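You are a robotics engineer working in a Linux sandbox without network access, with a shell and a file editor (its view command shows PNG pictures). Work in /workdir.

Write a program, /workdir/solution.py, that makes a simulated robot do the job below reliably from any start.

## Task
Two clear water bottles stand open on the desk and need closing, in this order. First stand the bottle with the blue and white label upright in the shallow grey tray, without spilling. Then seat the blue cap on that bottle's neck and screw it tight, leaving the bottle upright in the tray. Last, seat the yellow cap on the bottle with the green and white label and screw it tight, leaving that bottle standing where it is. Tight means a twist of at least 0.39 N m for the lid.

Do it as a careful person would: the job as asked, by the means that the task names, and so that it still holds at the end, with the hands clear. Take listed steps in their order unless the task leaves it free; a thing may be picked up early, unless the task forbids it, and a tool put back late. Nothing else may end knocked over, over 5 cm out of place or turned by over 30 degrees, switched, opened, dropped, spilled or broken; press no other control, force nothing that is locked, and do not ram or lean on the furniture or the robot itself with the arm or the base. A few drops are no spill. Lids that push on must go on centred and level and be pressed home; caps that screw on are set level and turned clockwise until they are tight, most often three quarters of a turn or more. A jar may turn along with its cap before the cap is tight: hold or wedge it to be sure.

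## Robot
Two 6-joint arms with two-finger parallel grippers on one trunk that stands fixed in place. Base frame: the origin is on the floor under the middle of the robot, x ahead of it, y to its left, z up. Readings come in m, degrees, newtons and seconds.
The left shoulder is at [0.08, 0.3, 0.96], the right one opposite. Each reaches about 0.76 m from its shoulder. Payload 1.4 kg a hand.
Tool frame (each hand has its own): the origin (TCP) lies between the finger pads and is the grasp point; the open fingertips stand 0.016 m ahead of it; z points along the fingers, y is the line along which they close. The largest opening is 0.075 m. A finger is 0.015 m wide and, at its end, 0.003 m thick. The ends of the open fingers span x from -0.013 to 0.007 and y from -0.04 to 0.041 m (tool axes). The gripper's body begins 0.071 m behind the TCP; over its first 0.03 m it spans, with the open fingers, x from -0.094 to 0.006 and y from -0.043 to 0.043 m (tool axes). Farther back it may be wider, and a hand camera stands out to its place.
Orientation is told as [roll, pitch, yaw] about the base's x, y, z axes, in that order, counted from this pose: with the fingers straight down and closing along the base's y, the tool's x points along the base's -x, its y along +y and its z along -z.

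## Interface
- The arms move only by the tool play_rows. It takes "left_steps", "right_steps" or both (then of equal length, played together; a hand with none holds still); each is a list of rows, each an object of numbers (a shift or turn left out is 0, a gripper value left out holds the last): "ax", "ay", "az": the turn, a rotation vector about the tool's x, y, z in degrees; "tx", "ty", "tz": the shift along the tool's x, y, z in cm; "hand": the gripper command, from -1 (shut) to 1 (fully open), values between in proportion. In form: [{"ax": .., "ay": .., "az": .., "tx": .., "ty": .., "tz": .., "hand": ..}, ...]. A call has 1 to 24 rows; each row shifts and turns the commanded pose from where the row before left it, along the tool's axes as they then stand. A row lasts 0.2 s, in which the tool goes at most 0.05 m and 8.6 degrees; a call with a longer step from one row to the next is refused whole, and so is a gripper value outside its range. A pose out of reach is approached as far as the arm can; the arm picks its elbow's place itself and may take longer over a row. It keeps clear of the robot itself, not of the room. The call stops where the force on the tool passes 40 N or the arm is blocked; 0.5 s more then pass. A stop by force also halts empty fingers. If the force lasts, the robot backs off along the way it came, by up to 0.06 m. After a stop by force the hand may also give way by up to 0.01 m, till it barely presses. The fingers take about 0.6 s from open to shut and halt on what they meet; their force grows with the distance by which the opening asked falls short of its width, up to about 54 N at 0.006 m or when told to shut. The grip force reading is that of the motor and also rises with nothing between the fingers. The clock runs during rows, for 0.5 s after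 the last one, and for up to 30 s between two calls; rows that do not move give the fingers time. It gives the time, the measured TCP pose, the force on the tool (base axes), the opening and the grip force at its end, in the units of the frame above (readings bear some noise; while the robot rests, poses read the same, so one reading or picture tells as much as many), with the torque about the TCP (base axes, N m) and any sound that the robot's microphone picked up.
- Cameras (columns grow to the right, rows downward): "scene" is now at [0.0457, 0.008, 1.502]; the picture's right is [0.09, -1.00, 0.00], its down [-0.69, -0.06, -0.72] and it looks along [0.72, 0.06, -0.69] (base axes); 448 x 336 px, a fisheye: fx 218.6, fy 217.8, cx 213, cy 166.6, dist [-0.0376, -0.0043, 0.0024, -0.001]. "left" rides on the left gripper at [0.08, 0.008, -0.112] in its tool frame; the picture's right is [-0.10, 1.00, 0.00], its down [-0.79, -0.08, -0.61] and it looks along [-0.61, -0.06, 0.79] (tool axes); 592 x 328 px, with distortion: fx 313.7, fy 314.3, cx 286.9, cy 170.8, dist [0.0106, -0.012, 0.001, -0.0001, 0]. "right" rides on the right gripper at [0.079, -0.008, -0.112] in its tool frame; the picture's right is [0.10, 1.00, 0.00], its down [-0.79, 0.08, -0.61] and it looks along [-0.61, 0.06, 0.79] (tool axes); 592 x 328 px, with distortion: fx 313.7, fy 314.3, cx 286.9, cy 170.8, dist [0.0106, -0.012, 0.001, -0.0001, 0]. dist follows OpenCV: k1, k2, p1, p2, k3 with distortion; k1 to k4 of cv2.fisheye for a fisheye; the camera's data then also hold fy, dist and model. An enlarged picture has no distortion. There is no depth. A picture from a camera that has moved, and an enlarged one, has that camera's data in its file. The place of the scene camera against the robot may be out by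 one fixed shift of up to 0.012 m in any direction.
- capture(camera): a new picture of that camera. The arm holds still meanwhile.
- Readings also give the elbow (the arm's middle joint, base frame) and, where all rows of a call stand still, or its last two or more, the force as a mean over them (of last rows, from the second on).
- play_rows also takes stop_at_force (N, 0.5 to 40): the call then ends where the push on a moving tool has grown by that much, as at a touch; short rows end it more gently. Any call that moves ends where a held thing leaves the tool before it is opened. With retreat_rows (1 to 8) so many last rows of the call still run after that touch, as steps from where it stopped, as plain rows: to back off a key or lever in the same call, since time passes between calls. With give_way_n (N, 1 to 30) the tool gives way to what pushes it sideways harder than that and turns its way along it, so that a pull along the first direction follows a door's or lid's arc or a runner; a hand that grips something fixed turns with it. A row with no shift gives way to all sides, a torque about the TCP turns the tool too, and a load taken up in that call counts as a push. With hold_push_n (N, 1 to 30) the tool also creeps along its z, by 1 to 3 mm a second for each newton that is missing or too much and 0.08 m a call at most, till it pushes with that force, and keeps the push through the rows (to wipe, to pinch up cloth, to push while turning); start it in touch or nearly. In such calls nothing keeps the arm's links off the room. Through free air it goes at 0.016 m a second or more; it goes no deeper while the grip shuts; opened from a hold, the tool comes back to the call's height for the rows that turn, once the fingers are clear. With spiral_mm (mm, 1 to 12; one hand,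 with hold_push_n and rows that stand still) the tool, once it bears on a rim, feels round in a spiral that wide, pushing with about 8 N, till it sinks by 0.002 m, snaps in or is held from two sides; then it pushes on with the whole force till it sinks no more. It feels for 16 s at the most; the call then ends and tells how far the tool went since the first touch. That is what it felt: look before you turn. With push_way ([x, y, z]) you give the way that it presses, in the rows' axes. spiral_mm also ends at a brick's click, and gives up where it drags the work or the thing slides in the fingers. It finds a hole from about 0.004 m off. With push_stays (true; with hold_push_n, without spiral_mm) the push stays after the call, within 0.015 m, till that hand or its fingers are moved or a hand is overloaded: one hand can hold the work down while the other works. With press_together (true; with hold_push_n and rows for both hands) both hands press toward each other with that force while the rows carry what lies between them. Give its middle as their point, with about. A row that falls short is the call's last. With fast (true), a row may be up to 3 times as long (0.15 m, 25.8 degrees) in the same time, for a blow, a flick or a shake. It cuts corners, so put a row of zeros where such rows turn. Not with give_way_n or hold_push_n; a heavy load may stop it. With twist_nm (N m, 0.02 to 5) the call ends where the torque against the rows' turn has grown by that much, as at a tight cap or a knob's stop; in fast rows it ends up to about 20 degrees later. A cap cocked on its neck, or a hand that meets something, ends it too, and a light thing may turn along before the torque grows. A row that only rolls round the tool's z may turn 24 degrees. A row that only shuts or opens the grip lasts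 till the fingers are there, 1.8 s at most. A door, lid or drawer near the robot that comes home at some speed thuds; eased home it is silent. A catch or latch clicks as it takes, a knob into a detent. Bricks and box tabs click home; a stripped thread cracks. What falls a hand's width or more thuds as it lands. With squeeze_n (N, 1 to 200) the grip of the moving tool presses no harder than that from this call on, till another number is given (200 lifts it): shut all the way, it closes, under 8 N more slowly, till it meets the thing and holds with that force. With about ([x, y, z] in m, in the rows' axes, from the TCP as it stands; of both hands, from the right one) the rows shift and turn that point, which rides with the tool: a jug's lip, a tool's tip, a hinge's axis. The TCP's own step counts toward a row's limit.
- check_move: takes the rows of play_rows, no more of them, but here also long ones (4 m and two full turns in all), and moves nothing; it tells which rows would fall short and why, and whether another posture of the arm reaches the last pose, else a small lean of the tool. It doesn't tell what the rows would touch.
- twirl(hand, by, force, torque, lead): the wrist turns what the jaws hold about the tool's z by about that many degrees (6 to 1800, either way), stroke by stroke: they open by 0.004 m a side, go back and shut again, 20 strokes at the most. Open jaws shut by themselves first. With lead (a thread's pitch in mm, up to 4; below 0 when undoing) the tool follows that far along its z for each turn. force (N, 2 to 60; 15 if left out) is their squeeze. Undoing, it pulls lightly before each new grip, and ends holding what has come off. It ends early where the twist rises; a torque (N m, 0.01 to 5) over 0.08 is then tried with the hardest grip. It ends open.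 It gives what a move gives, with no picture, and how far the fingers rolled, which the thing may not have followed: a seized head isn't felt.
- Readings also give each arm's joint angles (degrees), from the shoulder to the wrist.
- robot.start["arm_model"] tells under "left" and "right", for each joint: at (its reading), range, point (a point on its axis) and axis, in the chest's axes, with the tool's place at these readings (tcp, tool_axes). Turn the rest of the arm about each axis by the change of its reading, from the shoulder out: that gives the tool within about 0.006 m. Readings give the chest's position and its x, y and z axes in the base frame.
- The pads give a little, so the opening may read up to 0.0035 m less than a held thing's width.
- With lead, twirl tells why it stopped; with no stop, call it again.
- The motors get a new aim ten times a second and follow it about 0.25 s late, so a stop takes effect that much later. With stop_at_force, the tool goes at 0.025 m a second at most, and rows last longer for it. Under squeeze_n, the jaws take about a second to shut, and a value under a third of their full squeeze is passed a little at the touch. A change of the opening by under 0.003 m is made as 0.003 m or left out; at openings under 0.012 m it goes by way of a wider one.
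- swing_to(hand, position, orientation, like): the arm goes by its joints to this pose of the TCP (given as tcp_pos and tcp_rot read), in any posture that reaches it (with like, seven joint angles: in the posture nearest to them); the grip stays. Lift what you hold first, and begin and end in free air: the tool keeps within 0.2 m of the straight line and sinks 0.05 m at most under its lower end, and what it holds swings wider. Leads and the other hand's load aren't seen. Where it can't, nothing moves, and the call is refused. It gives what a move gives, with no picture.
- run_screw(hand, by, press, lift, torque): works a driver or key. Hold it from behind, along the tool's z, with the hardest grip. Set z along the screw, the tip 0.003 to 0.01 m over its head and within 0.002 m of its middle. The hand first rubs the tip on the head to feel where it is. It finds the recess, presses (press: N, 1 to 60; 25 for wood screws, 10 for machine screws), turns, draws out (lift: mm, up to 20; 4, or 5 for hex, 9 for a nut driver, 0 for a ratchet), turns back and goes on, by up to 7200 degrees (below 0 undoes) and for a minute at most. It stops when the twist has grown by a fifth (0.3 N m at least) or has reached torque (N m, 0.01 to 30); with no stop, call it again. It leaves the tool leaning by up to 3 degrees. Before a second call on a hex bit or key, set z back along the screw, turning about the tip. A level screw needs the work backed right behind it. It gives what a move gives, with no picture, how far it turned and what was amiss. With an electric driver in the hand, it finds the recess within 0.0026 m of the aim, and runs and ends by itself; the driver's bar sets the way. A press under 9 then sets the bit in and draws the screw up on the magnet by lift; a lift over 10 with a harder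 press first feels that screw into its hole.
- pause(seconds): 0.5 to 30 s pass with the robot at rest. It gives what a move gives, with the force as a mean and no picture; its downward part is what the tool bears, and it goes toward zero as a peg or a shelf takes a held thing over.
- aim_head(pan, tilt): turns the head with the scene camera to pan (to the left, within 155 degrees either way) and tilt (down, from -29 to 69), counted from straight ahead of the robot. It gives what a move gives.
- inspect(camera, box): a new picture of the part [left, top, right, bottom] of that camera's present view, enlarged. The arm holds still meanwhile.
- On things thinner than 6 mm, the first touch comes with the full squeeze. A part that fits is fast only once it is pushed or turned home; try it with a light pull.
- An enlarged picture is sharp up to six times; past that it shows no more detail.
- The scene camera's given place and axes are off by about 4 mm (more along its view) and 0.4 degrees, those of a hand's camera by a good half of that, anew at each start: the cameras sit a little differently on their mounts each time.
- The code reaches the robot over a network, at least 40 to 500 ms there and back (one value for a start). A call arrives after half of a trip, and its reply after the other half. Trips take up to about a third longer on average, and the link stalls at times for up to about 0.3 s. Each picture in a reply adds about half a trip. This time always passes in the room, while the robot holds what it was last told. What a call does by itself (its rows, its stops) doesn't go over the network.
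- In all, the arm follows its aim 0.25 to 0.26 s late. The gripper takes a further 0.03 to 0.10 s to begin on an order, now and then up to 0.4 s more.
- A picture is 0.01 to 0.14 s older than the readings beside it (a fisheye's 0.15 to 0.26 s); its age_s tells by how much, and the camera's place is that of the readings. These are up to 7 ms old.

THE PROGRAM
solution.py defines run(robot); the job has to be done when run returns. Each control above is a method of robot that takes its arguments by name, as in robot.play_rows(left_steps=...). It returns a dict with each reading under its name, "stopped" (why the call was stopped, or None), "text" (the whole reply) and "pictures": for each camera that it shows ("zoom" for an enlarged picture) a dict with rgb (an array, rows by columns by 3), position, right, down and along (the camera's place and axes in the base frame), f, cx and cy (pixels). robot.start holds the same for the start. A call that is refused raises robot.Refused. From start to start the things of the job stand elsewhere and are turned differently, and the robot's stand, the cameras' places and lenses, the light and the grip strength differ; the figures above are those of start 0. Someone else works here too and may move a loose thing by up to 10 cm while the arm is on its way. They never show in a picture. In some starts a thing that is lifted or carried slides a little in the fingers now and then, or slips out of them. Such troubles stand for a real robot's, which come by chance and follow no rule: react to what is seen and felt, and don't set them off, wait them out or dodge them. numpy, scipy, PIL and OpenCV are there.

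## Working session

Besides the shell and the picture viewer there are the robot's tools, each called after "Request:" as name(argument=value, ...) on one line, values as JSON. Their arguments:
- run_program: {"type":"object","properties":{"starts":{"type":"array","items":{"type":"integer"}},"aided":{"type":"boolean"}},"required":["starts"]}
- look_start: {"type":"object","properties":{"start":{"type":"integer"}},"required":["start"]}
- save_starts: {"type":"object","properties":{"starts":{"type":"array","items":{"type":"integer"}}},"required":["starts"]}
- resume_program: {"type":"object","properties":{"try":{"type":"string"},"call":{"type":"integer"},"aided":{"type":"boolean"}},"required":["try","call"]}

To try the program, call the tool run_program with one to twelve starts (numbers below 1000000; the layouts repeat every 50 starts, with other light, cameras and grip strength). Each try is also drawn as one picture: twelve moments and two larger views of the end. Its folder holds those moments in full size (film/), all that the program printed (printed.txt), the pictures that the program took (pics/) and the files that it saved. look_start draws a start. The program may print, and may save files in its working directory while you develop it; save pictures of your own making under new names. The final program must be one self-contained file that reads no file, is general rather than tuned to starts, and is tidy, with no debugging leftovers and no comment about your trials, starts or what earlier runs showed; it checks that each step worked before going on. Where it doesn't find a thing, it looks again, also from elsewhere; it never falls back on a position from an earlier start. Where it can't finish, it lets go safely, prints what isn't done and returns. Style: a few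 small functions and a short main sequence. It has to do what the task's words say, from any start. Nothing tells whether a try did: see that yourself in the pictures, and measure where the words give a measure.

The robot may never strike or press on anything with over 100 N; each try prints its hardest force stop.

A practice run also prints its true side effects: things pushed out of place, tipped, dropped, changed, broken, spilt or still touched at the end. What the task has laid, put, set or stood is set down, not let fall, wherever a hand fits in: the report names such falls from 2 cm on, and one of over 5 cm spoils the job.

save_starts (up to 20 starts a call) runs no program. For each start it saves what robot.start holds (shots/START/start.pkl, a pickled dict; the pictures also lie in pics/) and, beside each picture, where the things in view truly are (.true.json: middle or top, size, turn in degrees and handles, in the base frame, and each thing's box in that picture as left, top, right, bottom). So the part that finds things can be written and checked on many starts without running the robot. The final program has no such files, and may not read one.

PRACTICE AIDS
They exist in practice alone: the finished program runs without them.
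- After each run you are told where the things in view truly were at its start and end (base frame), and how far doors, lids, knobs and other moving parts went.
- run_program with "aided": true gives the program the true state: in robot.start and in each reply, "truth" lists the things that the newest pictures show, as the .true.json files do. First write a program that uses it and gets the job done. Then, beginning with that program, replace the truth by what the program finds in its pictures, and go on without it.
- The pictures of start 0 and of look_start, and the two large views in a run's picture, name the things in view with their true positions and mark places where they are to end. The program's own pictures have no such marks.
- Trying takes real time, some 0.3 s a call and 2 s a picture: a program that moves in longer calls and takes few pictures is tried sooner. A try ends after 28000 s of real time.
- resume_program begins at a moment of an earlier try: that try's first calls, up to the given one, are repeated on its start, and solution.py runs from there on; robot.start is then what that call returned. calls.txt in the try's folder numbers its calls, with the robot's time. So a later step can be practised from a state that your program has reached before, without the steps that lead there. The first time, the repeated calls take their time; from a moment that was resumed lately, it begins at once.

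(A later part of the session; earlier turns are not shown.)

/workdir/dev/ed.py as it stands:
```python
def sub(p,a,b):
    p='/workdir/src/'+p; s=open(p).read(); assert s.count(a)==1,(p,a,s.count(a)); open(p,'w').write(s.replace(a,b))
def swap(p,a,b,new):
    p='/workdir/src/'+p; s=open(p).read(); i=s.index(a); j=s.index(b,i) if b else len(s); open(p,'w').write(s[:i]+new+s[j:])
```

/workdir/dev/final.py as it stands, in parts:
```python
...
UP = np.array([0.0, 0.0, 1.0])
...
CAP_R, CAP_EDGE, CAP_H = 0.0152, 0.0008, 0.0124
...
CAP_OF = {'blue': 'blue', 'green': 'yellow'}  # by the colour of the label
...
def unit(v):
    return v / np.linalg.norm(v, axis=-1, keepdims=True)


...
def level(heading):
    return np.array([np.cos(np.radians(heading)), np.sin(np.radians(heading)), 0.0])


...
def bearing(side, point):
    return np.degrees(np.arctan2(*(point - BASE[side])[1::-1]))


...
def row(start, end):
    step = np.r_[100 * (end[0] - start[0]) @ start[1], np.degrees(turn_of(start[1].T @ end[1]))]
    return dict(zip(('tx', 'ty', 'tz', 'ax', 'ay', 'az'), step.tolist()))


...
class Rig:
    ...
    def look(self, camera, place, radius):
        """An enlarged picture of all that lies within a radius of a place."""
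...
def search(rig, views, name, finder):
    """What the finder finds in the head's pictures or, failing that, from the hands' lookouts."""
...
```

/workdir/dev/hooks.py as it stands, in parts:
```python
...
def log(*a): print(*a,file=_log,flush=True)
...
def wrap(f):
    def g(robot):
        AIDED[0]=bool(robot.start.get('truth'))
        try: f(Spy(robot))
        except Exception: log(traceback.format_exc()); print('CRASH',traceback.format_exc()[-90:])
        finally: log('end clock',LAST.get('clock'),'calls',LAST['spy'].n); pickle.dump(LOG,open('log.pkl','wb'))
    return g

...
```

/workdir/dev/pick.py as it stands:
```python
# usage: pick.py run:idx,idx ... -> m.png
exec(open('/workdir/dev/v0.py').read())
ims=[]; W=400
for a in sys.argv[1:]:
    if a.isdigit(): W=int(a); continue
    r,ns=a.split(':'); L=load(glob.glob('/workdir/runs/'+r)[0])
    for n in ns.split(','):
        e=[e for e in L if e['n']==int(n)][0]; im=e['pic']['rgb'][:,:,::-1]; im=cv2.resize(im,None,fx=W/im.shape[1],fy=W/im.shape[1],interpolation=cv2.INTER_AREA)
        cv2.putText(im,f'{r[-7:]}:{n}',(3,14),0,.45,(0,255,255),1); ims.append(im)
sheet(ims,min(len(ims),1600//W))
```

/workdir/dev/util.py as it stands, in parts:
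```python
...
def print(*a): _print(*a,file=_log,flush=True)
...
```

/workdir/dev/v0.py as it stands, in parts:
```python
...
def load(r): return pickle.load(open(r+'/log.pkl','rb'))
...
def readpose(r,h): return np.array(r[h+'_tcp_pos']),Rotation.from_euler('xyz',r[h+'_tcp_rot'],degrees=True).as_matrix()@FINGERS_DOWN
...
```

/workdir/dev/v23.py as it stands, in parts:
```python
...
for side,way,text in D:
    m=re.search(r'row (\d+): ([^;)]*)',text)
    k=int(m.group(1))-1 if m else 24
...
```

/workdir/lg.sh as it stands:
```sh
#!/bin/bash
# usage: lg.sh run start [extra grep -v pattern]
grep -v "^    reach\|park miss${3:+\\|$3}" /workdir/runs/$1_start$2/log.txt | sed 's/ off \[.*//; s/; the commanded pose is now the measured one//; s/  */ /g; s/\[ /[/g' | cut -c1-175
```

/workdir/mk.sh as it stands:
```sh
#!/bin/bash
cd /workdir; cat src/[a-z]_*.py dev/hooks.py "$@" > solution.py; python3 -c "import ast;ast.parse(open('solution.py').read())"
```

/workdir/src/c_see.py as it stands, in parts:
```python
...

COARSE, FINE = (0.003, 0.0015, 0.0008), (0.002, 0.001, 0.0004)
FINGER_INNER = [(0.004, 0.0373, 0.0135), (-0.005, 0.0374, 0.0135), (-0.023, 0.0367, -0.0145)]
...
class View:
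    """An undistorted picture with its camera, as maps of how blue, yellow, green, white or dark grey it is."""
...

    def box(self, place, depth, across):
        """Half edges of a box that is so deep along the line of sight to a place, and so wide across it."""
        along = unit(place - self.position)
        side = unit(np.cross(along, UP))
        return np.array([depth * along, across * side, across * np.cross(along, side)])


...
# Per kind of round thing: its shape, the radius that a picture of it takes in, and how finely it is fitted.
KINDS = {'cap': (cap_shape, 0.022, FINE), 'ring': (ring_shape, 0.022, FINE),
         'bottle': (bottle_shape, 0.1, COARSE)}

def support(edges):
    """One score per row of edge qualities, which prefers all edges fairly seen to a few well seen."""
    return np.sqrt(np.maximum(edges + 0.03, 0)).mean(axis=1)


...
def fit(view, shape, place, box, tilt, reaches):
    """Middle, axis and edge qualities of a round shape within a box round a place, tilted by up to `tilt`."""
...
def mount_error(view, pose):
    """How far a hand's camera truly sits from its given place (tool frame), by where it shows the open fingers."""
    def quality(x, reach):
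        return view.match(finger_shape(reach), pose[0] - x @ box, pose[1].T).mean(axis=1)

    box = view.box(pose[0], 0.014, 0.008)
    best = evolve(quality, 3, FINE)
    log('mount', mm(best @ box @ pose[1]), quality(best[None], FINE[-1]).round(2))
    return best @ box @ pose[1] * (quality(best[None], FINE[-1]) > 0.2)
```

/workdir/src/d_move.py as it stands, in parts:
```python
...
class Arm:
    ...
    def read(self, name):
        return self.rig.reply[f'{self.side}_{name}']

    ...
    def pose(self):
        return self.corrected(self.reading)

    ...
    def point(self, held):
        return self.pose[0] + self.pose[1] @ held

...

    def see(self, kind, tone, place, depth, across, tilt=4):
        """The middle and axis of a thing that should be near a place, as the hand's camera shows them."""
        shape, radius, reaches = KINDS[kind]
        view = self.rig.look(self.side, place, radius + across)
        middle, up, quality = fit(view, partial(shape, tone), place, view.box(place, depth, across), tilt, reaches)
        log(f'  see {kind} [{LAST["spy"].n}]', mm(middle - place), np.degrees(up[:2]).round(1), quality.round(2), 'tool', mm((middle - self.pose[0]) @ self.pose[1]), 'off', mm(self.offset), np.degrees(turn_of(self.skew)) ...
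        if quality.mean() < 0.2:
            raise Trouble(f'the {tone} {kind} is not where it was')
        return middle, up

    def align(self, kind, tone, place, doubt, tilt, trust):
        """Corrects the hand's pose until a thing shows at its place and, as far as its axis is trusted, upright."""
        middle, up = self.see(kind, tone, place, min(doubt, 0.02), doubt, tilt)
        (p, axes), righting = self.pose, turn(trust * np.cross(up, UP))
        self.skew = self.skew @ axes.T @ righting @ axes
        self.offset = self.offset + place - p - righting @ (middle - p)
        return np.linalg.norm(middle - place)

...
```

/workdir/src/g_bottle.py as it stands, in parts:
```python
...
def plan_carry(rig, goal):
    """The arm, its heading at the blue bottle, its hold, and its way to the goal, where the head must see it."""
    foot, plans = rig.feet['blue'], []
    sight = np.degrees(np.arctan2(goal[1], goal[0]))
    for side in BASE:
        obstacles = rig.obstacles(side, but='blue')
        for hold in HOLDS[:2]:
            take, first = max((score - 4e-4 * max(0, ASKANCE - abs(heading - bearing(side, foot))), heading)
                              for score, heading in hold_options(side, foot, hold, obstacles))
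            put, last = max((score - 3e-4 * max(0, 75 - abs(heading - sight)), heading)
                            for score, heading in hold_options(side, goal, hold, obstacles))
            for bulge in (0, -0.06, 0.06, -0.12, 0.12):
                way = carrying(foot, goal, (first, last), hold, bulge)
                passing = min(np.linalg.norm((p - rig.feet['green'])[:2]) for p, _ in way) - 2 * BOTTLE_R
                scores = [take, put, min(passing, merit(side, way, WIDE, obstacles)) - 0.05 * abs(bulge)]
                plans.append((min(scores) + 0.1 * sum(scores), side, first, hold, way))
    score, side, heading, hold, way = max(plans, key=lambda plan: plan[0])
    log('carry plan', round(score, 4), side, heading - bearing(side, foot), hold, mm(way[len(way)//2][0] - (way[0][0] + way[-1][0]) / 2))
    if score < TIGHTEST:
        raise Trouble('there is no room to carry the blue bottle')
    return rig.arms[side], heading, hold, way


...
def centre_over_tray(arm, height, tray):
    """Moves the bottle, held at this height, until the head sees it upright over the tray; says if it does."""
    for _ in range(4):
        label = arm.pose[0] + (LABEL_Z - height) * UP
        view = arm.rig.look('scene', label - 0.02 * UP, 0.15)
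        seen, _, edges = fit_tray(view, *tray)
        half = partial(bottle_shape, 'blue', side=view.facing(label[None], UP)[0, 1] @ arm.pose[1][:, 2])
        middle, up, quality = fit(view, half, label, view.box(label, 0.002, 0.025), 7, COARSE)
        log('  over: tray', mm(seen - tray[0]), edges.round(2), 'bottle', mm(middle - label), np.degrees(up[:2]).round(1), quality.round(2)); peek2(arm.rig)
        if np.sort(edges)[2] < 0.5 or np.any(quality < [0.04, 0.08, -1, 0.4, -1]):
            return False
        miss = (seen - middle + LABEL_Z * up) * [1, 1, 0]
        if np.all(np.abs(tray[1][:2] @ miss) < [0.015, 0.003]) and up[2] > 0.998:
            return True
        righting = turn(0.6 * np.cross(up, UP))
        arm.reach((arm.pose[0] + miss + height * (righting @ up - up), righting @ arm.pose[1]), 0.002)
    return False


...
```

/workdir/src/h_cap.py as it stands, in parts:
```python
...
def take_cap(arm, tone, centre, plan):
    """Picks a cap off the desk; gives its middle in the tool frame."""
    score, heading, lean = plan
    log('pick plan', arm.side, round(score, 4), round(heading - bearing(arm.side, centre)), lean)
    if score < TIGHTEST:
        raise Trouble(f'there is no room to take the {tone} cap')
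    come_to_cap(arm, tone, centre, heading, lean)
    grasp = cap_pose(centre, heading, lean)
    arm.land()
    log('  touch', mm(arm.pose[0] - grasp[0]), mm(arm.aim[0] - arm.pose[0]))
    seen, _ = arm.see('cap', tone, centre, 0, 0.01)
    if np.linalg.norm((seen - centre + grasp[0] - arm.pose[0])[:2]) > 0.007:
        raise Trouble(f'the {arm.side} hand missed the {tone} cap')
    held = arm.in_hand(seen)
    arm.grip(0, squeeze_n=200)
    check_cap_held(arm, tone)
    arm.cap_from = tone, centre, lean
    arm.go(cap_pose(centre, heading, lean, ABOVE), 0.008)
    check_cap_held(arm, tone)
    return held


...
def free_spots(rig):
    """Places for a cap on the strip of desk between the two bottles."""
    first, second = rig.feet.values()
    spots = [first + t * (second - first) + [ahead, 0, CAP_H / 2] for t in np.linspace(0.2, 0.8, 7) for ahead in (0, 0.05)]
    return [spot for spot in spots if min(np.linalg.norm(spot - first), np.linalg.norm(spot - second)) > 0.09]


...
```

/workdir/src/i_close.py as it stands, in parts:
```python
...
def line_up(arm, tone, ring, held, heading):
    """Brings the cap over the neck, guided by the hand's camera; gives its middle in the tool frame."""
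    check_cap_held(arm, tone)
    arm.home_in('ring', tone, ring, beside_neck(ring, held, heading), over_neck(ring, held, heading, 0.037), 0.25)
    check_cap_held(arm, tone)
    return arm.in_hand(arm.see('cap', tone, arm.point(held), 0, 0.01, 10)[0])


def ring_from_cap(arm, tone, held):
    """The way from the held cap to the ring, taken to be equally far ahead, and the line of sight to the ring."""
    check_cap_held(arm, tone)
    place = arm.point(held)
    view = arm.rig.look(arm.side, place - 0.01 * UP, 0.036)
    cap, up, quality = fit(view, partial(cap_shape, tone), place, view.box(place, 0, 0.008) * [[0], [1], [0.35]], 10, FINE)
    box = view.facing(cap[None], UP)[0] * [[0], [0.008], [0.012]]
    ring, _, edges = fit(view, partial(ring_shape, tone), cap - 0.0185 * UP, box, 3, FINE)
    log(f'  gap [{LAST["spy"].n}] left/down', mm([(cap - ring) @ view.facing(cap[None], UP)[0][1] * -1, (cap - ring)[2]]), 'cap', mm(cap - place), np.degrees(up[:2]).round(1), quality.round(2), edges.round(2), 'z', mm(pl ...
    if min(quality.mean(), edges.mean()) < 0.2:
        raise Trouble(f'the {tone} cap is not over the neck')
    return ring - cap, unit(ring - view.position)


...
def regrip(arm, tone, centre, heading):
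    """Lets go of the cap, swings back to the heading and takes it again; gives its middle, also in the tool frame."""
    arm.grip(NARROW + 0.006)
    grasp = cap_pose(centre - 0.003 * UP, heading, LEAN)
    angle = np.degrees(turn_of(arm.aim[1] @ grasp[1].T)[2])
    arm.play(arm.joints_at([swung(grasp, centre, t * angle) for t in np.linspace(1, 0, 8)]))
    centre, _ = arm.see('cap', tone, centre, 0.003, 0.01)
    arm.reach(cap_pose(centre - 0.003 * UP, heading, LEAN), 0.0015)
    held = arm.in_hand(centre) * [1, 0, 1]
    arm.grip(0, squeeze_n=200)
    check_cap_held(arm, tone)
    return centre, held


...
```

```bash
cd /workdir; python3 dev/pick.py 039_start70:152,163,169 039_start78:74 400; ./lg.sh 039 70 "stops so far" | awk '/TROUBLE/{c++} c>=1' | head -32; ./lg.sh 039 78 | grep -n "over:" ; grep -n "inspect" runs/039_start78/calls.txt | sed -n 20,32p | cut -c1-100
```

```text
TROUBLE the blue cap is not over the neck
 find blue [495.6 -226.9 849.5] [1. -0.7] [0.34 0.59 0.22 0.76 0.67]
 find green [504.7 10.6 849.5] [0.2 0.3] [0.36 0.46 0.22 0.59 0.31]
 find cap yellow [589. 173.7 766.2] [0.57 0.69 0.59]
close plan 0.0427 0 0 (90, 0.13)
 route left 31 [338.3 43.9 46.3]
 see bottle [189] [-5.4 15. -9.9] [1.6 2.9] [0.57 0.62 0.21 0.12 0.51] tool [-0.7 7.2 87.4]
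 see bottle [192] [4.6 -3. 3.9] [-1.1 3. ] [0.58 0.47 0.32 0.11 0.5 ] tool [5.1 2.1 62.7]
 width 0.0617 miss [-0.3 0. -0.5]
 route right 14 [175.8 56.9 56.9]
 see cap [199] [-6.3 7.7 -5.7] [-1.9 2.9] [0.61 0.85 0.61] tool [6.4 9.4 78.4]
 see cap [201] [0.1 -0.1 2. ] [-0.4 0.5] [0.81 0.85 0.68] tool [-0.8 0.9 35.2]
 see cap [209] [1.5 0.5 0.5] [0.4 -0.9] [0.85 0.51 0.61] tool [-2.2 -1.5 11.4]
 [214] play_rows stopped in row 3 (right hand): the torque grew by the amount asked
 stroke 1 True 0.0302
 see cap [218] [0.3 -1.7 -0.3] [-0.3 -0.4] [0.83 0.62 0.69] tool [1.4 -1.3 10.7]
 [222] play_rows stopped in row 3 (right hand): the torque grew by the amount asked
 stroke 1 True 0.0304
 gap [223] left/down [-0.7 10.8] cap [0.4 -0.2 0.6] [-0.6 -0.3] [0.76 0.39 0.31] [0.79 0.75 0.62] z 976.7 miss [0. 0. -0.]
 route right 19 [35.2 35.2 180.7]
 route left 32 [39.4 39.4 329.5]
 find blue [498.1 -229.6 849.5] [1.1 -0.5] [0.36 0.61 0.18 0.75 0.65]
 find green [504.6 10.6 849.5] [0.2 0.3] [0.36 0.46 0.21 0.59 0.32]
 find cap yellow [589. 173.7 766.2] [0.57 0.69 0.59]
 find tray 0 [489.6 -226.1 760. ] [1. -0.023 0. ] [0.5 0.88 0.82 0.52]
 placed [8.5 -3.4 0. ]
 find blue [498.1 -229.5 849.5] [1.1 -0.5] [0.36 0.61 0.18 0.75 0.65]
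 find green [504.6 10.6 849.5] [0.2 0.3] [0.36 0.46 0.21 0.59 0.32]
 find cap yellow [589. 173.7 766.2] [0.58 0.69 0.58]
close plan 0.0301 0 0 (85, 0.12)
pick plan left 0.04 0 35
 route left 23 [351.5 79.4 79.4]
37: over: tray [1.5 -0.1 0. ] [0.25 0.88 0.87 0.53] bottle [-9.4 7.1 -5.7] [6.7 -1.6] [0.01 0.38 0.67 0.7 0.65]
63: over: tray [1.1 0. 0. ] [0.26 0.89 0.87 0.5 ] bottle [-0.3 4.9 1.4] [-0.4 1.1] [0.26 0.13 0.47 0.77 0.6 ]
64: over: tray [1.7 -0. 0. ] [0.2 0.87 0.87 0.42] bottle [-0.2 7. 1. ] [0.1 0.5] [0.27 0.16 0.35 0.77 0.56]
58:58 79.3 s inspect
66:66 88.8 s inspect
68:68 90.5 s inspect
70:70 92.7 s inspect
72:72 94.5 s inspect
74:74 96.1 s inspect
76:76 97.9 s inspect
78:78 98.8 s inspect
79:79 99.7 s inspect
81:81 101.3 s inspect
83:83 103.0 s inspect
85:85 104.8 s inspect
87:87 106.5 s inspect
```

```bash
cd /workdir; python3 dev/pick.py 039_start70:152,163,169 039_start78:78 400
```

```text
(no output)
```

View /workdir/m.png

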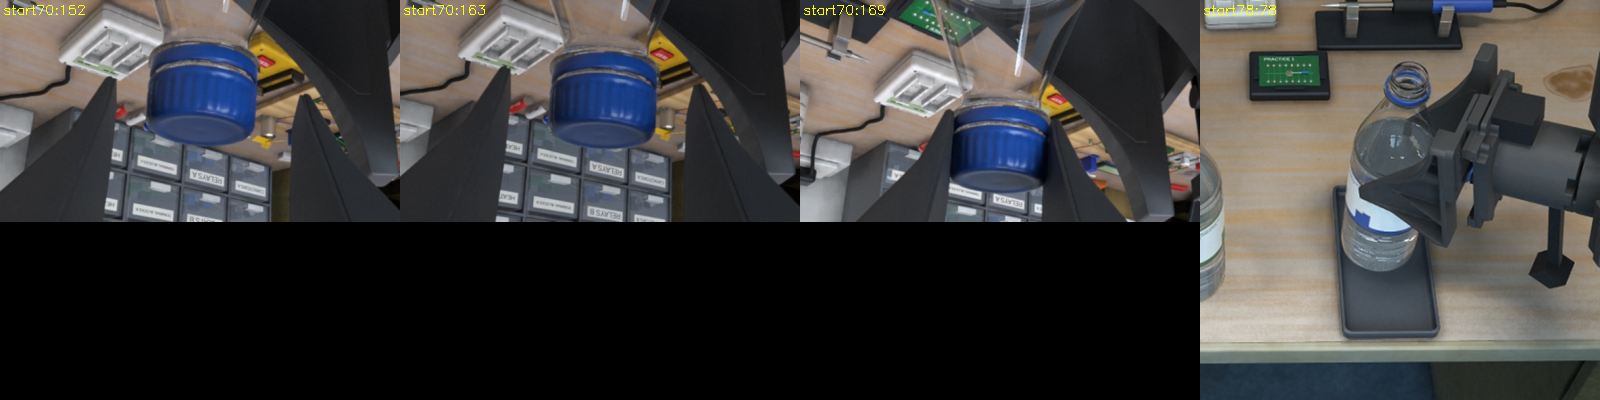

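```bash
cd /workdir; python3 - <<'E'
import glob,re,numpy as np
D=[];O=[]
for f in glob.glob('runs/03[5-9]_start*/log.txt'):
    L=[l for l in open(f) if not l.startswith('    reach') and 'play_rows' not in l]
    for a,b in zip(L,L[1:]):
        if 'see cap' in a and 'stroke' in b:
            g=re.findall(r'\[([^\]]*)\]',a); D.append([float(x) for x in (g[1]+' '+g[2]).split()])
    for a in L:
        if 'over: tray' in a:
            g=re.findall(r'\[([^\]]*)\]',a); O.append([float(x) for x in (g[2]+' '+g[3]+' '+g[4]).split()])
np.set_printoptions(precision=2,suppress=True,linewidth=200)
D=np.array(D);O=np.array(O)
print(len(D)); print(np.percentile(D,[0,0.5,5,50,95,99.5,100],axis=0))
print(len(O)); print(np.percentile(O,[0,1,5,50,95,99,100],axis=0))
print(O[np.abs(O[:,3:5]).max(1)>2.5])
E
```

```text
632
[[-6.6  -4.2  -6.7  -4.   -4.  ]
 [-5.57 -3.5  -3.44 -4.   -4.  ]
 [-3.3  -2.5  -1.8  -4.   -3.2 ]
 [ 0.    0.   -0.5  -1.3   0.  ]
 [ 1.9   2.24  0.6   0.74  2.4 ]
 [ 3.    4.34  1.4   2.7   3.98]
 [ 3.2   5.2   3.    4.    4.  ]]
88
[[-9.4  -6.7  -5.7  -1.6  -4.1   0.01  0.02  0.18  0.6   0.26]
 [-8.79 -6.09 -3.26 -1.43 -2.71  0.01  0.11  0.2   0.61  0.29]
 [-3.1  -4.55 -0.99 -1.13 -1.43  0.09  0.16  0.24  0.63  0.34]
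 [-1.    3.35  1.15 -0.2  -0.3   0.19  0.22  0.46  0.72  0.45]
 [ 1.46  7.3   3.16  1.89  0.46  0.26  0.36  0.66  0.78  0.57]
 [ 3.35  8.83  3.84  4.52  0.93  0.27  0.38  0.68  0.79  0.61]
 [ 3.7   9.    4.1   6.7   1.1   0.29  0.38  0.7   0.79  0.65]]
[[-0.3   0.8   2.    4.2  -0.8   0.29  0.25  0.67  0.77  0.48]
 [-8.7  -1.4  -2.9   4.   -4.1   0.01  0.02  0.63  0.64  0.42]
 [-9.4   7.1  -5.7   6.7  -1.6   0.01  0.38  0.67  0.7   0.65]
 [-1.3  -1.3   1.8   2.9  -1.3   0.27  0.21  0.36  0.79  0.57]]
```

```bash
cd /workdir; python3 - <<'E'
exec(open('/workdir/dev/ed.py').read())
sub('c_see.py','''    def box(self, place, depth, across):
        """Half edges of a box that is so deep along the line of sight to a place, and so wide across it."""
        along = unit(place - self.position)
        side = unit(np.cross(along, UP))
        return np.array([depth * along, across * side, across * np.cross(along, side)])
''','''    def box(self, place, depth, width, height):
        """Half edges of a box round a place: along the line of sight, across it and upwards."""
        along = unit(place - self.position)
        side = unit(np.cross(along, UP))
        return np.array([depth * along, width * side, height * np.cross(side, along)])
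''')
sub('c_see.py','view.box(pose[0], 0.014, 0.008)','view.box(pose[0], 0.014, 0.008, 0.008)')
sub('d_move.py','''    def see(self, kind, tone, place, depth, across, tilt=4):
        """The middle and axis of a thing that should be near a place, as the hand's camera shows them."""
        shape, radius, reaches = KINDS[kind]
        view = self.rig.look(self.side, place, radius + across)
        middle, up, quality = fit(view, partial(shape, tone), place, view.box(place, depth, across), tilt, reaches)
''','''    def see(self, kind, tone, place, doubts, tilt=4):
        """The middle and axis of a thing that should be near a place, as the hand's camera shows them."""
        shape, radius, reaches = KINDS[kind]
        view = self.rig.look(self.side, place, radius + max(doubts))
        middle, up, quality = fit(view, partial(shape, tone), place, view.box(place, *doubts), tilt, reaches)
''')
sub('d_move.py','self.see(kind, tone, place, min(doubt, 0.02), doubt, tilt)','self.see(kind, tone, place, (min(doubt, 0.02), doubt, doubt), tilt)')
sub('g_bottle.py','view.box(label, 0.002, 0.025)','view.box(label, 0.002, 0.025, 0.007)')
sub('h_cap.py',"arm.see('cap', tone, centre, 0, 0.01)","arm.see('cap', tone, centre, (0, 0.01, 0.01))")
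sub('i_close.py',"arm.see('cap', tone, arm.point(held), 0, 0.01, 10)","arm.see('cap', tone, arm.point(held), (0, 0.01, 0.01), 10)")
sub('i_close.py',"view.box(place, 0, 0.008) * [[0], [1], [0.35]]","view.box(place, 0, 0.008, 0.0028)")
sub('i_close.py',"arm.see('cap', tone, centre, 0.003, 0.01)","arm.see('cap', tone, centre, (0.003, 0.01, 0.0045))")
sub('h_cap.py',"""    spots = [first + t * (second - first) + [ahead, 0, CAP_H / 2] for t in np.linspace(0.2, 0.8, 7) for ahead in (0, 0.05)]
""","""    spots = [spot + [ahead, 0, CAP_H / 2] for spot in np.linspace(first, second, 11) for ahead in (0, 0.05)]
""")
E
grep -n "\.box(\|\.see(" src/*.py | cut -c1-170
cat > dev/q2.py <<'E'
exec(open('/workdir/dev/v0.py').read())
def log(*a): pass
def mm(v): return np.round(1000*np.asarray(v,float),1)
L=load('/workdir/runs/039_start70')
e=[e for e in L if e['n']==163][0]; v=View(e['pic']); p,A=readpose(e['read'],'right'); place=p+A@[0,0,.012]
m,u,q=fit(v,partial(cap_shape,'blue'),place,v.box(place,.008,.01,.01),4,(.0008,.0006,.0004)); print(mm((m-p)@A),q.round(2),support(q[None]))
for h in (.01,.0045):
  for dz in (-.003,-.0015,0,.0015,.003):
    g=m+dz*UP; a,u,q=fit(v,partial(cap_shape,'blue'),g,v.box(g,.003,.01,h),4,FINE); print(h,dz,mm(a-m),np.degrees(u[:2]).round(1),q.round(2),support(q[None]))
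E
python3 dev/q2.py
```

```text
src/c_see.py:170:    box = view.box(pose[0], 0.014, 0.008, 0.008)
src/d_move.py:157:        middle, up, quality = fit(view, partial(shape, tone), place, view.box(place, *doubts), tilt, reaches)
src/d_move.py:165:        middle, up = self.see(kind, tone, place, (min(doubt, 0.02), doubt, doubt), tilt)
src/g_bottle.py:133:        middle, up, quality = fit(view, half, label, view.box(label, 0.002, 0.025, 0.007), 7, COARSE)
src/h_cap.py:50:    seen, _ = arm.see('cap', tone, centre, (0, 0.01, 0.01))
src/i_close.py:51:    return arm.in_hand(arm.see('cap', tone, arm.point(held), (0, 0.01, 0.01), 10)[0])
src/i_close.py:59:    cap, up, quality = fit(view, partial(cap_shape, tone), place, view.box(place, 0, 0.008, 0.0028), 10, FINE)
src/i_close.py:125:    centre, _ = arm.see('cap', tone, centre, (0.003, 0.01, 0.0045))
[-6.6  1.5 14.3] [0.84 0.52 0.52] [0.8042]
0.01 -0.003 [ 0.1  0.1 -0.1] [-0.8  1.7] [0.84 0.52 0.51] [0.8037]
0.01 -0.0015 [ 0.  0. -0.] [-0.8  1.5] [0.84 0.52 0.52] [0.8042]
0.01 0 [ 0.7  0.8 -0.4] [-1.1  2.3] [0.83 0.53 0.48] [0.7969]
0.01 0.0015 [ 0.3  0.2 -0.1] [-1.   1.6] [0.84 0.53 0.51] [0.804]
0.01 0.003 [-0.1 -0.1  0.1] [-0.3  1.2] [0.83 0.51 0.53] [0.8033]
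0.0045 -0.003 [ 0.3 -0.1 -7.2] [4. 4.] [0.78 0.26 0.55] [0.7308]
0.0045 -0.0015 [0. 0. 0.] [-0.8  1.5] [0.84 0.52 0.52] [0.8042]
0.0045 0 [-0. -0.  0.] [-0.8  1.5] [0.84 0.52 0.52] [0.8042]
0.0045 0.0015 [-0. -0.  0.] [-0.8  1.5] [0.84 0.52 0.52] [0.8042]
0.0045 0.003 [-0. -0.  0.] [-0.8  1.5] [0.84 0.52 0.52] [0.8042]
```

```bash
cd /workdir; nproc; cat > dev/q2.py <<'E'
exec(open('/workdir/dev/v0.py').read())
from multiprocessing import Pool
def log(*a): pass
def mm(v): return np.round(1000*np.asarray(v,float),1)
def job(r):
    L=load(r); rng=np.random.default_rng(1); out=[]
    es=[e for e in L if 'regrip' in e['tag']]
    for e in es:
        h=e['cam']; v=View(e['pic']); p,A=readpose(e['read'],h); place=p+A@[0,0,.012]
        tone='blue' if v.maps['blue'].max()>v.maps['yellow'].max() and np.mean(v.maps['blue']>.8)>np.mean(v.maps['yellow']>.8) else 'yellow'
        sh=partial(cap_shape,tone)
        c=[fit(v,sh,place,v.box(place,.012,.012,.012),4,R) for R in (FINE,(.001,.0007,.0004))]
        m,u,q=max(c,key=lambda t:support(t[2][None])); row=[]
        g=m+v.box(m,.002,.004,.004).T@rng.uniform(-1,1,3)
        for hh,R in ((.01,FINE),(.0045,FINE),(.01,(.001,.0007,.0004)),(.007,(.001,.0007,.0004))):
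            a,_,qq=fit(v,sh,g,v.box(g,.003,.01,hh),4,R); row.append(1000*(a-m)[2])
        out.append((r[-8:],e['n'],tone,float(support(q[None])[0]),*row))
    return out
with Pool(8) as P: R=sum(P.map(job,sorted(glob.glob('/workdir/runs/03[89]_start*'))),[])
E=np.array([r[4:] for r in R]); print(len(E),(np.abs(E)>2.5).sum(0),np.sqrt((E**2).mean(0)))
for r in R:
    if np.abs(r[4:]).max()>2.5: print(r[:3],np.round(r[3:],2))
E
time OMP_NUM_THREADS=1 python3 dev/q2.py
```

```text
2
284 [0 0 0 0] [0.1283 0.1247 0.1332 0.1735]
real	4m10.578s
user	7m41.855s
sys	0m30.610s
```

```bash
cd /workdir; cat > dev/q3.py <<'E'
exec(open('/workdir/dev/v0.py').read())
def log(*a): pass
L=load('/workdir/runs/039_start70')
e=[e for e in L if e['n']==163][0]; v=View(e['pic']); p,A=readpose(e['read'],'right'); place=p+A@[0,0,.012]
sh=partial(cap_shape,'blue')
m,u,q=fit(v,sh,place,v.box(place,.008,.01,.01),4,(.0008,.0006,.0004))
for hh,R in ((.01,FINE),(.0045,FINE),(.01,(.0012,.0007,.0004)),(.01,(.001,.0007,.0004)),(.007,(.001,.0007,.0004))):
    rng=np.random.default_rng(1); n=0
    for k in range(40):
        g=m+v.box(m,.002,.004,.004).T@rng.uniform(-1,1,3)
        n+=abs(fit(v,sh,g,v.box(g,.003,.01,hh),4,R)[0]-m)[2]>.0025
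    print(hh,R,n)
E
time python3 dev/q3.py
```

```text
0.01 (0.002, 0.001, 0.0004) 3
0.0045 (0.002, 0.001, 0.0004) 1
0.01 (0.0012, 0.0007, 0.0004) 0
0.01 (0.001, 0.0007, 0.0004) 0
0.007 (0.001, 0.0007, 0.0004) 0
real	0m55.648s
user	0m52.061s
sys	0m3.708s
```

```bash
cd /workdir; python3 - <<'E'
exec(open('/workdir/dev/ed.py').read())
sub('c_see.py',"COARSE, FINE = (0.003, 0.0015, 0.0008), (0.002, 0.001, 0.0004)","COARSE, FINE, FINEST = (0.003, 0.0015, 0.0008), (0.002, 0.001, 0.0004), (0.001, 0.0007, 0.0004)")
sub('c_see.py',"""KINDS = {'cap': (cap_shape, 0.022, FINE), 'ring': (ring_shape, 0.022, FINE),
         'bottle': (bottle_shape, 0.1, COARSE)}""","""KINDS = {'cap': (cap_shape, 0.022, FINE), 'seated cap': (cap_shape, 0.022, FINEST),
         'ring': (ring_shape, 0.022, FINE), 'bottle': (bottle_shape, 0.1, COARSE)}""")
sub('i_close.py',"arm.see('cap', tone, centre, (0.003, 0.01, 0.0045))","arm.see('seated cap', tone, centre, (0.003, 0.01, 0.009))")
import glob,re
n=0
for f in sorted(glob.glob('/workdir/runs/03[0-9]_start*/log.txt')):
    s=''; ev=False
    for l in open(f):
        if 'carry plan' in l: s+=' |'
        if l.startswith('  slide'):
            w=l.replace('[',' ').replace(']',' ').split(); d=float(w[1]); s+=f' {d:.0f}'+('^' if float(w[6])<-11 else '')
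            ev|= d>5 or float(w[6])<-11
        if 'left the tool' in l and 'play_rows' in l: s+=' OUT(r'+re.search(r'row (\d+)',l)[1]+')'; ev=True
        if 'over: tray' in l and not s.endswith('T'): s+=' T'
    n+=1
    if ev: print(f[14:-8],s)
print(n)
E
```

```text
035_start13  | 17 | 0 5 5 6 5 5 5 T
035_start9  | -2 4^ | -2 2^ | -2 -2 -2 -1 6 6 6 T
036_start17  | 1 1 1 2 2 8 8 T 8 8 8 8 8 8 8 | 0 1 0 0 1 0 1 T
036_start24  | -7^ | -0 0 0 0 0 0 0 T
037_start107  | -2 -2 -1 -1 5 6 T
037_start125  | 0 0 6^
037_start127  | -1 -2^ | 26 | 0 0 0 0 T
038_start107  | -2 1^ | -2 -2 -2 -2 -3 -2 T
038_start3  | 4^ | -2 -2 -2 -2 -2 -2 -1 T
039_start216  | 0 OUT(r5) | -6^ | 2 2 2 2 2 2 2 2 2 T
039_start55  | 2 2 2 2 6 8 8 T
039_start71  | -2 12^ | -2 4^ | -1 4^ | -2 -1 -2 -2 -2 -2 -1 -1 T
039_start78  | OUT(r8) | -2 -2 4 3 4 4 T 4 4 4 4 4 4 | -0 -0 0 0 0 0 T
60
```

```bash
cd /workdir; cat > dev/x20.py <<'E'
_survey,_find_tray=survey,find_tray
PLAN={'stand':[('blue',.08),('blue',.033),('tray',.06)],'blue':[('cap',.08),('cap',.033)],'green':[('green',.08),('green',.033),('cap',.033)]}
NOW=[None]; RNG=[None]
def wrong(d,p,side):
    a=bearing(side,p)+RNG[0].choice([-1,1])*RNG[0].uniform(100,170)
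    return d*level(a)
def survey(rig):
    views=_survey(rig)
    if RNG[0] is None: RNG[0]=np.random.default_rng(int(abs(rig.feet['blue'][1])*1e6))
    fr=sys._getframe(1); step='stand' if fr.f_code.co_name=='stand_in_tray' else fr.f_locals['label']
    NOW[0]=None
    if step=='stand' and rig.feet['blue'][1]<-.09 and not len(PLAN['stand'])==3: PLAN['stand']=[]
    if PLAN[step]:
        what,d=NOW[0]=PLAN[step].pop(0)
        if what in rig.feet: w=wrong(d,rig.feet[what],'right'); rig.feet[what]=rig.feet[what]+w
        elif what=='cap' and CAP_OF[step] in rig.caps: w=d*level(RNG[0].uniform(0,360)); rig.caps[CAP_OF[step]]=rig.caps[CAP_OF[step]]+w
        else: w=0
        log('EMULATE',step,what,mm(w)); print('emulate',step,what,d)
    return views
def find_tray(*a):
    r=_find_tray(*a)
    if r is not None and NOW[0] and NOW[0][0]=='tray': return r[0]+NOW[0][1]*level(RNG[0].uniform(0,360)),r[1]
    return r
run=wrap(run)
E
./mk.sh dev/x20.py
```

```text
(no output)
```

Request:
run_program(starts=[57,58,53,76], aided=true)

```text
start 57: the program ran to its end; ended at 1180 s after 787 calls; force stops 0; side effects: water bottle tipped; spilled 259 ml or g; water bottle was pushed out of place; something was spilt; picture: runs/040_start57/film.png
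truly, at the start (base frame, m): water bottle middle [0.505, 0.068, 0.866], turned 39.0 degrees; grey battery tray top [0.43, -0.11, 0.763], turned 0.0 degrees; water bottle middle [0.457, 0.325, 0.866], turned -19.0 degrees; grey battery tray middle [0.43, -0.11, 0.766], turned 0.0 degrees; lid middle [0.53, 0.28, 0.766], turned -90.0 degrees; soldering iron middle [0.711, -0.155, 0.799], turned -90.0 degrees; empty white reel middle [0.585, -0.595, 0.772], turned -70.0 degrees; top desk drawer middle [0.535, -0.519, 0.618], slid to 0.0 (shut 0.0, open 0.36); soldering iron rest middle [0.71, -0.14, 0.783], turned -90.0 degrees; green practice board middle [0.645, -0.035, 0.774], turned -90.0 degrees; steel board holder middle [0.645, -0.035, 0.767], turned -90.0 degrees; test button middle [0.676, 0.138, 0.78], slid to -0.0 (shut 0.0, open 0.002); kitchen scale middle [0.76, -0.47, 0.769], turned -90.0 degrees; yellow battery tester middle [0.695, 0.155, 0.774], turned -94.0 degrees; soldering iron lead middle [0.823, -0.284, 0.766]
truly, at the end (base frame, m): water bottle middle [0.435, -0.115, 0.87], turned 18.0 degrees; water bottle middle [0.34, 0.256, 0.791], turned -59.0 degrees; lid middle [0.435, -0.115, 0.974], turned -58.0 degrees; lid middle [0.527, 0.29, 0.766], turned -90.0 degrees; grey battery tray middle [0.432, -0.11, 0.766], turned 1.0 degrees
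truly, parts that move: top desk drawer slides from 0 (shut) to 360 (open) mm: 0 at the start, 0 to 0 on the way, 0 at the end; test button slides from 0 (shut) to 2 (open) mm: -0 at the start, -0 to -0 on the way, -0 at the end; yellow bell button slides from 0 (shut) to 2 (open) mm: -0 at the start, -0 to -0 on the way, -0 at the end; yellow propeller turns from 0 (shut) to 360 (open) degrees: -0 at the start, -0 to -0 on the way, -0 at the end; servo dial turns from 0 (shut) to 180 (open) degrees: 0 at the start, 0 to 0 on the way, 0 at the end; motor switch slides from 0 (shut) to 12 (open) mm: 0 at the start, 0 to 0 on the way, 0 at the end; second bay contact spring slides from 0 (shut) to 2 (open) mm: -0 at the start, -0 to -0 on the way, -0 at the end; first bay contact spring slides from 0 (shut) to 2 (open) mm: -0 at the start, -0 to -0 on the way, -0 at the end
emulate stand blue 0.08
trouble: the right hand missed the blue bottle
emulate stand blue 0.033
trouble: the blue bottle and the tray are not where they should be
emulate stand tray 0.06
trouble: the blue bottle and the tray are not where they should be
emulate blue cap 0.08
trouble: the blue ring is not where it was
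emulate blue cap 0.033
emulate green green 0.08
trouble: the green bottle is not where it was
trouble: the green bottle is not to be seen
trouble: the green bottle is not to be seen
trouble: the green bottle is not to be seen
trouble: the green bottle is not to be seen
trouble: the green bottle is not to be seen
trouble: the green bottle is not to be seen
not done: close the green bottle

start 58: the program ran to its end; ended at 687 s after 475 calls; force stops 0; side effects: none; picture: runs/040_start58/film.png
truly, at the start (base frame, m): water bottle middle [0.535, -0.001, 0.866], turned -100.0 degrees; grey battery tray top [0.43, -0.11, 0.763], turned 0.0 degrees; water bottle middle [0.428, 0.276, 0.866], turned -39.0 degrees; lid middle [0.53, -0.19, 0.766], turned -90.0 degrees; grey battery tray middle [0.43, -0.11, 0.766], turned 0.0 degrees; soldering iron middle [0.711, -0.155, 0.799], turned -90.0 degrees; empty white reel middle [0.585, -0.595, 0.772], turned -70.0 degrees; soldering iron rest middle [0.71, -0.14, 0.783], turned -90.0 degrees; top desk drawer middle [0.535, -0.519, 0.618], slid to 0.0 (shut 0.0, open 0.36); green practice board middle [0.645, -0.035, 0.774], turned -90.0 degrees; steel board holder middle [0.645, -0.035, 0.767], turned -90.0 degrees; kitchen scale middle [0.76, -0.47, 0.769], turned -90.0 degrees; yellow battery tester middle [0.695, 0.155, 0.774], turned -94.0 degrees; soldering iron lead middle [0.823, -0.284, 0.766]
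truly, at the end (base frame, m): water bottle middle [0.433, -0.122, 0.87], turned -122.0 degrees; water bottle middle [0.419, 0.28, 0.866], turned -43.0 degrees; lid middle [0.419, 0.28, 0.97], turned 102.0 degrees; lid middle [0.433, -0.122, 0.974], turned 3.0 degrees; grey battery tray middle [0.427, -0.121, 0.766], turned -2.0 degrees
truly, parts that move: top desk drawer slides from 0 (shut) to 360 (open) mm: 0 at the start, 0 to 0 on the way, 0 at the end; first bay contact spring slides from 0 (shut) to 2 (open) mm: -0 at the start, -0 to -0 on the way, -0 at the end; test button slides from 0 (shut) to 2 (open) mm: -0 at the start, -0 to -0 on the way, -0 at the end; yellow bell button slides from 0 (shut) to 2 (open) mm: -0 at the start, -0 to -0 on the way, -0 at the end; yellow propeller turns from 0 (shut) to 360 (open) degrees: -0 at the start, -0 to -0 on the way, -0 at the end; servo dial turns from 0 (shut) to 180 (open) degrees: 0 at the start, 0 to 0 on the way, 0 at the end; spray head slides from 0 (shut) to 5 (open) mm: -0 at the start, -0 to -0 on the way, -0 at the end; soldering switch slides from 0 (shut) to 12 (open) mm: 0 at the start, 0 to 0 on the way, 0 at the end
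emulate stand blue 0.08
trouble: the blue bottle is not where it was
emulate stand blue 0.033
trouble: the blue bottle is not where it was
emulate stand tray 0.06
trouble: the blue bottle and the tray are not where they should be
emulate blue cap 0.08
trouble: the blue cap is not where it was
emulate blue cap 0.033
emulate green green 0.08
trouble: the green bottle is not where it was
emulate green green 0.033
all done

start 53: the program ran to its end; ended at 711 s after 511 calls; force stops 0; side effects: none; picture: runs/040_start53/film.png
truly, at the start (base frame, m): water bottle middle [0.575, 0.022, 0.866], turned -130.0 degrees; grey battery tray top [0.48, -0.16, 0.763], turned 0.0 degrees; water bottle middle [0.453, 0.296, 0.866], turned 95.0 degrees; grey battery tray middle [0.48, -0.16, 0.766], turned 0.0 degrees; lid middle [0.58, -0.24, 0.766], turned -90.0 degrees; lid middle [0.58, 0.23, 0.766], turned -90.0 degrees; soldering iron middle [0.761, -0.205, 0.799], turned -90.0 degrees; green practice board middle [0.695, -0.085, 0.774], turned -90.0 degrees; steel board holder middle [0.695, -0.085, 0.767], turned -90.0 degrees; soldering iron rest middle [0.76, -0.19, 0.783], turned -90.0 degrees; top desk drawer middle [0.585, -0.569, 0.618], slid to 0.0 (shut 0.0, open 0.36); empty white reel middle [0.635, -0.645, 0.772], turned -70.0 degrees
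truly, at the end (base frame, m): water bottle middle [0.478, -0.169, 0.87], turned -153.0 degrees; water bottle middle [0.452, 0.302, 0.866], turned 101.0 degrees; lid middle [0.452, 0.302, 0.97], turned -48.0 degrees; lid middle [0.478, -0.169, 0.974], turned -56.0 degrees; grey battery tray middle [0.48, -0.163, 0.766], turned 0.0 degrees
truly, parts that move: top desk drawer slides from 0 (shut) to 360 (open) mm: 0 at the start, 0 to 0 on the way, 0 at the end; test button slides from 0 (shut) to 2 (open) mm: -0 at the start, -0 to -0 on the way, -0 at the end; yellow bell button slides from 0 (shut) to 2 (open) mm: -0 at the start, -0 to -0 on the way, -0 at the end; servo dial turns from 0 (shut) to 180 (open) degrees: 0 at the start, 0 to 0 on the way, 0 at the end; yellow propeller turns from 0 (shut) to 360 (open) degrees: -0 at the start, -0 to -0 on the way, -0 at the end; second bay contact spring slides from 0 (shut) to 2 (open) mm: -0 at the start, -0 to -0 on the way, -0 at the end; first bay contact spring slides from 0 (shut) to 2 (open) mm: -0 at the start, -0 to -0 on the way, -0 at the end; motor switch slides from 0 (shut) to 12 (open) mm: 0 at the start, 0 to 0 on the way, 0 at the end
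emulate stand blue 0.08
trouble: the blue bottle is not where it was
emulate stand blue 0.033
trouble: the blue bottle and the tray are not where they should be
emulate stand tray 0.06
trouble: the blue bottle and the tray are not where they should be
emulate blue cap 0.08
trouble: there is no room to take the blue cap
emulate blue cap 0.033
emulate green green 0.08
trouble: the right hand missed the green bottle
emulate green green 0.033
all done

start 76: the program ran to its end; ended at 761 s after 502 calls; force stops 0; side effects: none; picture: runs/040_start76/film.png
truly, at the start (base frame, m): water bottle middle [0.539, 0.113, 0.866], turned -82.0 degrees; grey battery tray top [0.43, -0.11, 0.763], turned 0.0 degrees; water bottle middle [0.387, 0.245, 0.866], turned 111.0 degrees; lid middle [0.53, 0.28, 0.766], turned -90.0 degrees; lid middle [0.53, -0.19, 0.766], turned -90.0 degrees; grey battery tray middle [0.43, -0.11, 0.766], turned 0.0 degrees; yellow bell button middle [0.702, 0.323, 0.779], slid to -0.0 (shut 0.0, open 0.002); servo dial middle [0.702, 0.37, 0.79], turned to 0.0 degrees (shut 0.0, open 180.0); test button middle [0.676, 0.138, 0.78], slid to -0.0 (shut 0.0, open 0.002); yellow battery tester middle [0.695, 0.155, 0.774], turned -94.0 degrees; experiment board middle [0.75, 0.36, 0.78], turned -87.0 degrees; yellow propeller middle [0.8, 0.27, 0.806], turned to -0.0 degrees (shut 0.0, open 360.0); transistor bag middle [0.657, 0.55, 0.765]; soldering iron middle [0.711, -0.155, 0.799], turned -90.0 degrees; empty white reel middle [0.585, -0.595, 0.772], turned -70.0 degrees; soldering iron rest middle [0.71, -0.14, 0.783], turned -90.0 degrees
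truly, at the end (base frame, m): water bottle middle [0.434, -0.119, 0.87], turned -101.0 degrees; water bottle middle [0.379, 0.254, 0.866], turned 109.0 degrees; lid middle [0.379, 0.254, 0.97], turned 20.0 degrees; lid middle [0.434, -0.119, 0.974], turned -72.0 degrees; grey battery tray middle [0.433, -0.117, 0.766], turned -1.0 degrees
truly, parts that move: yellow bell button slides from 0 (shut) to 2 (open) mm: -0 at the start, -0 to -0 on the way, -0 at the end; servo dial turns from 0 (shut) to 180 (open) degrees: 0 at the start, 0 to 0 on the way, 0 at the end; test button slides from 0 (shut) to 2 (open) mm: -0 at the start, -0 to -0 on the way, -0 at the end; yellow propeller turns from 0 (shut) to 360 (open) degrees: -0 at the start, -0 to -0 on the way, -0 at the end; top desk drawer slides from 0 (shut) to 360 (open) mm: 0 at the start, 0 to 0 on the way, 0 at the end; first bay contact spring slides from 0 (shut) to 2 (open) mm: -0 at the start, -0 to -0 on the way, -0 at the end; second bay contact spring slides from 0 (shut) to 2 (open) mm: -0 at the start, -0 to -0 on the way, -0 at the end; tester contact spring slides from 0 (shut) to 2 (open) mm: -0 at the start, -0 to -0 on the way, -0 at the end
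emulate stand blue 0.08
trouble: the blue bottle is not where it was
emulate stand blue 0.033
trouble: the blue bottle and the tray are not where they should be
emulate stand tray 0.06
trouble: the blue bottle and the tray are not where they should be
emulate blue cap 0.08
trouble: the blue cap is not where it was
emulate blue cap 0.033
emulate green green 0.08
trouble: the green bottle is not where it was
emulate green green 0.033
all done
```

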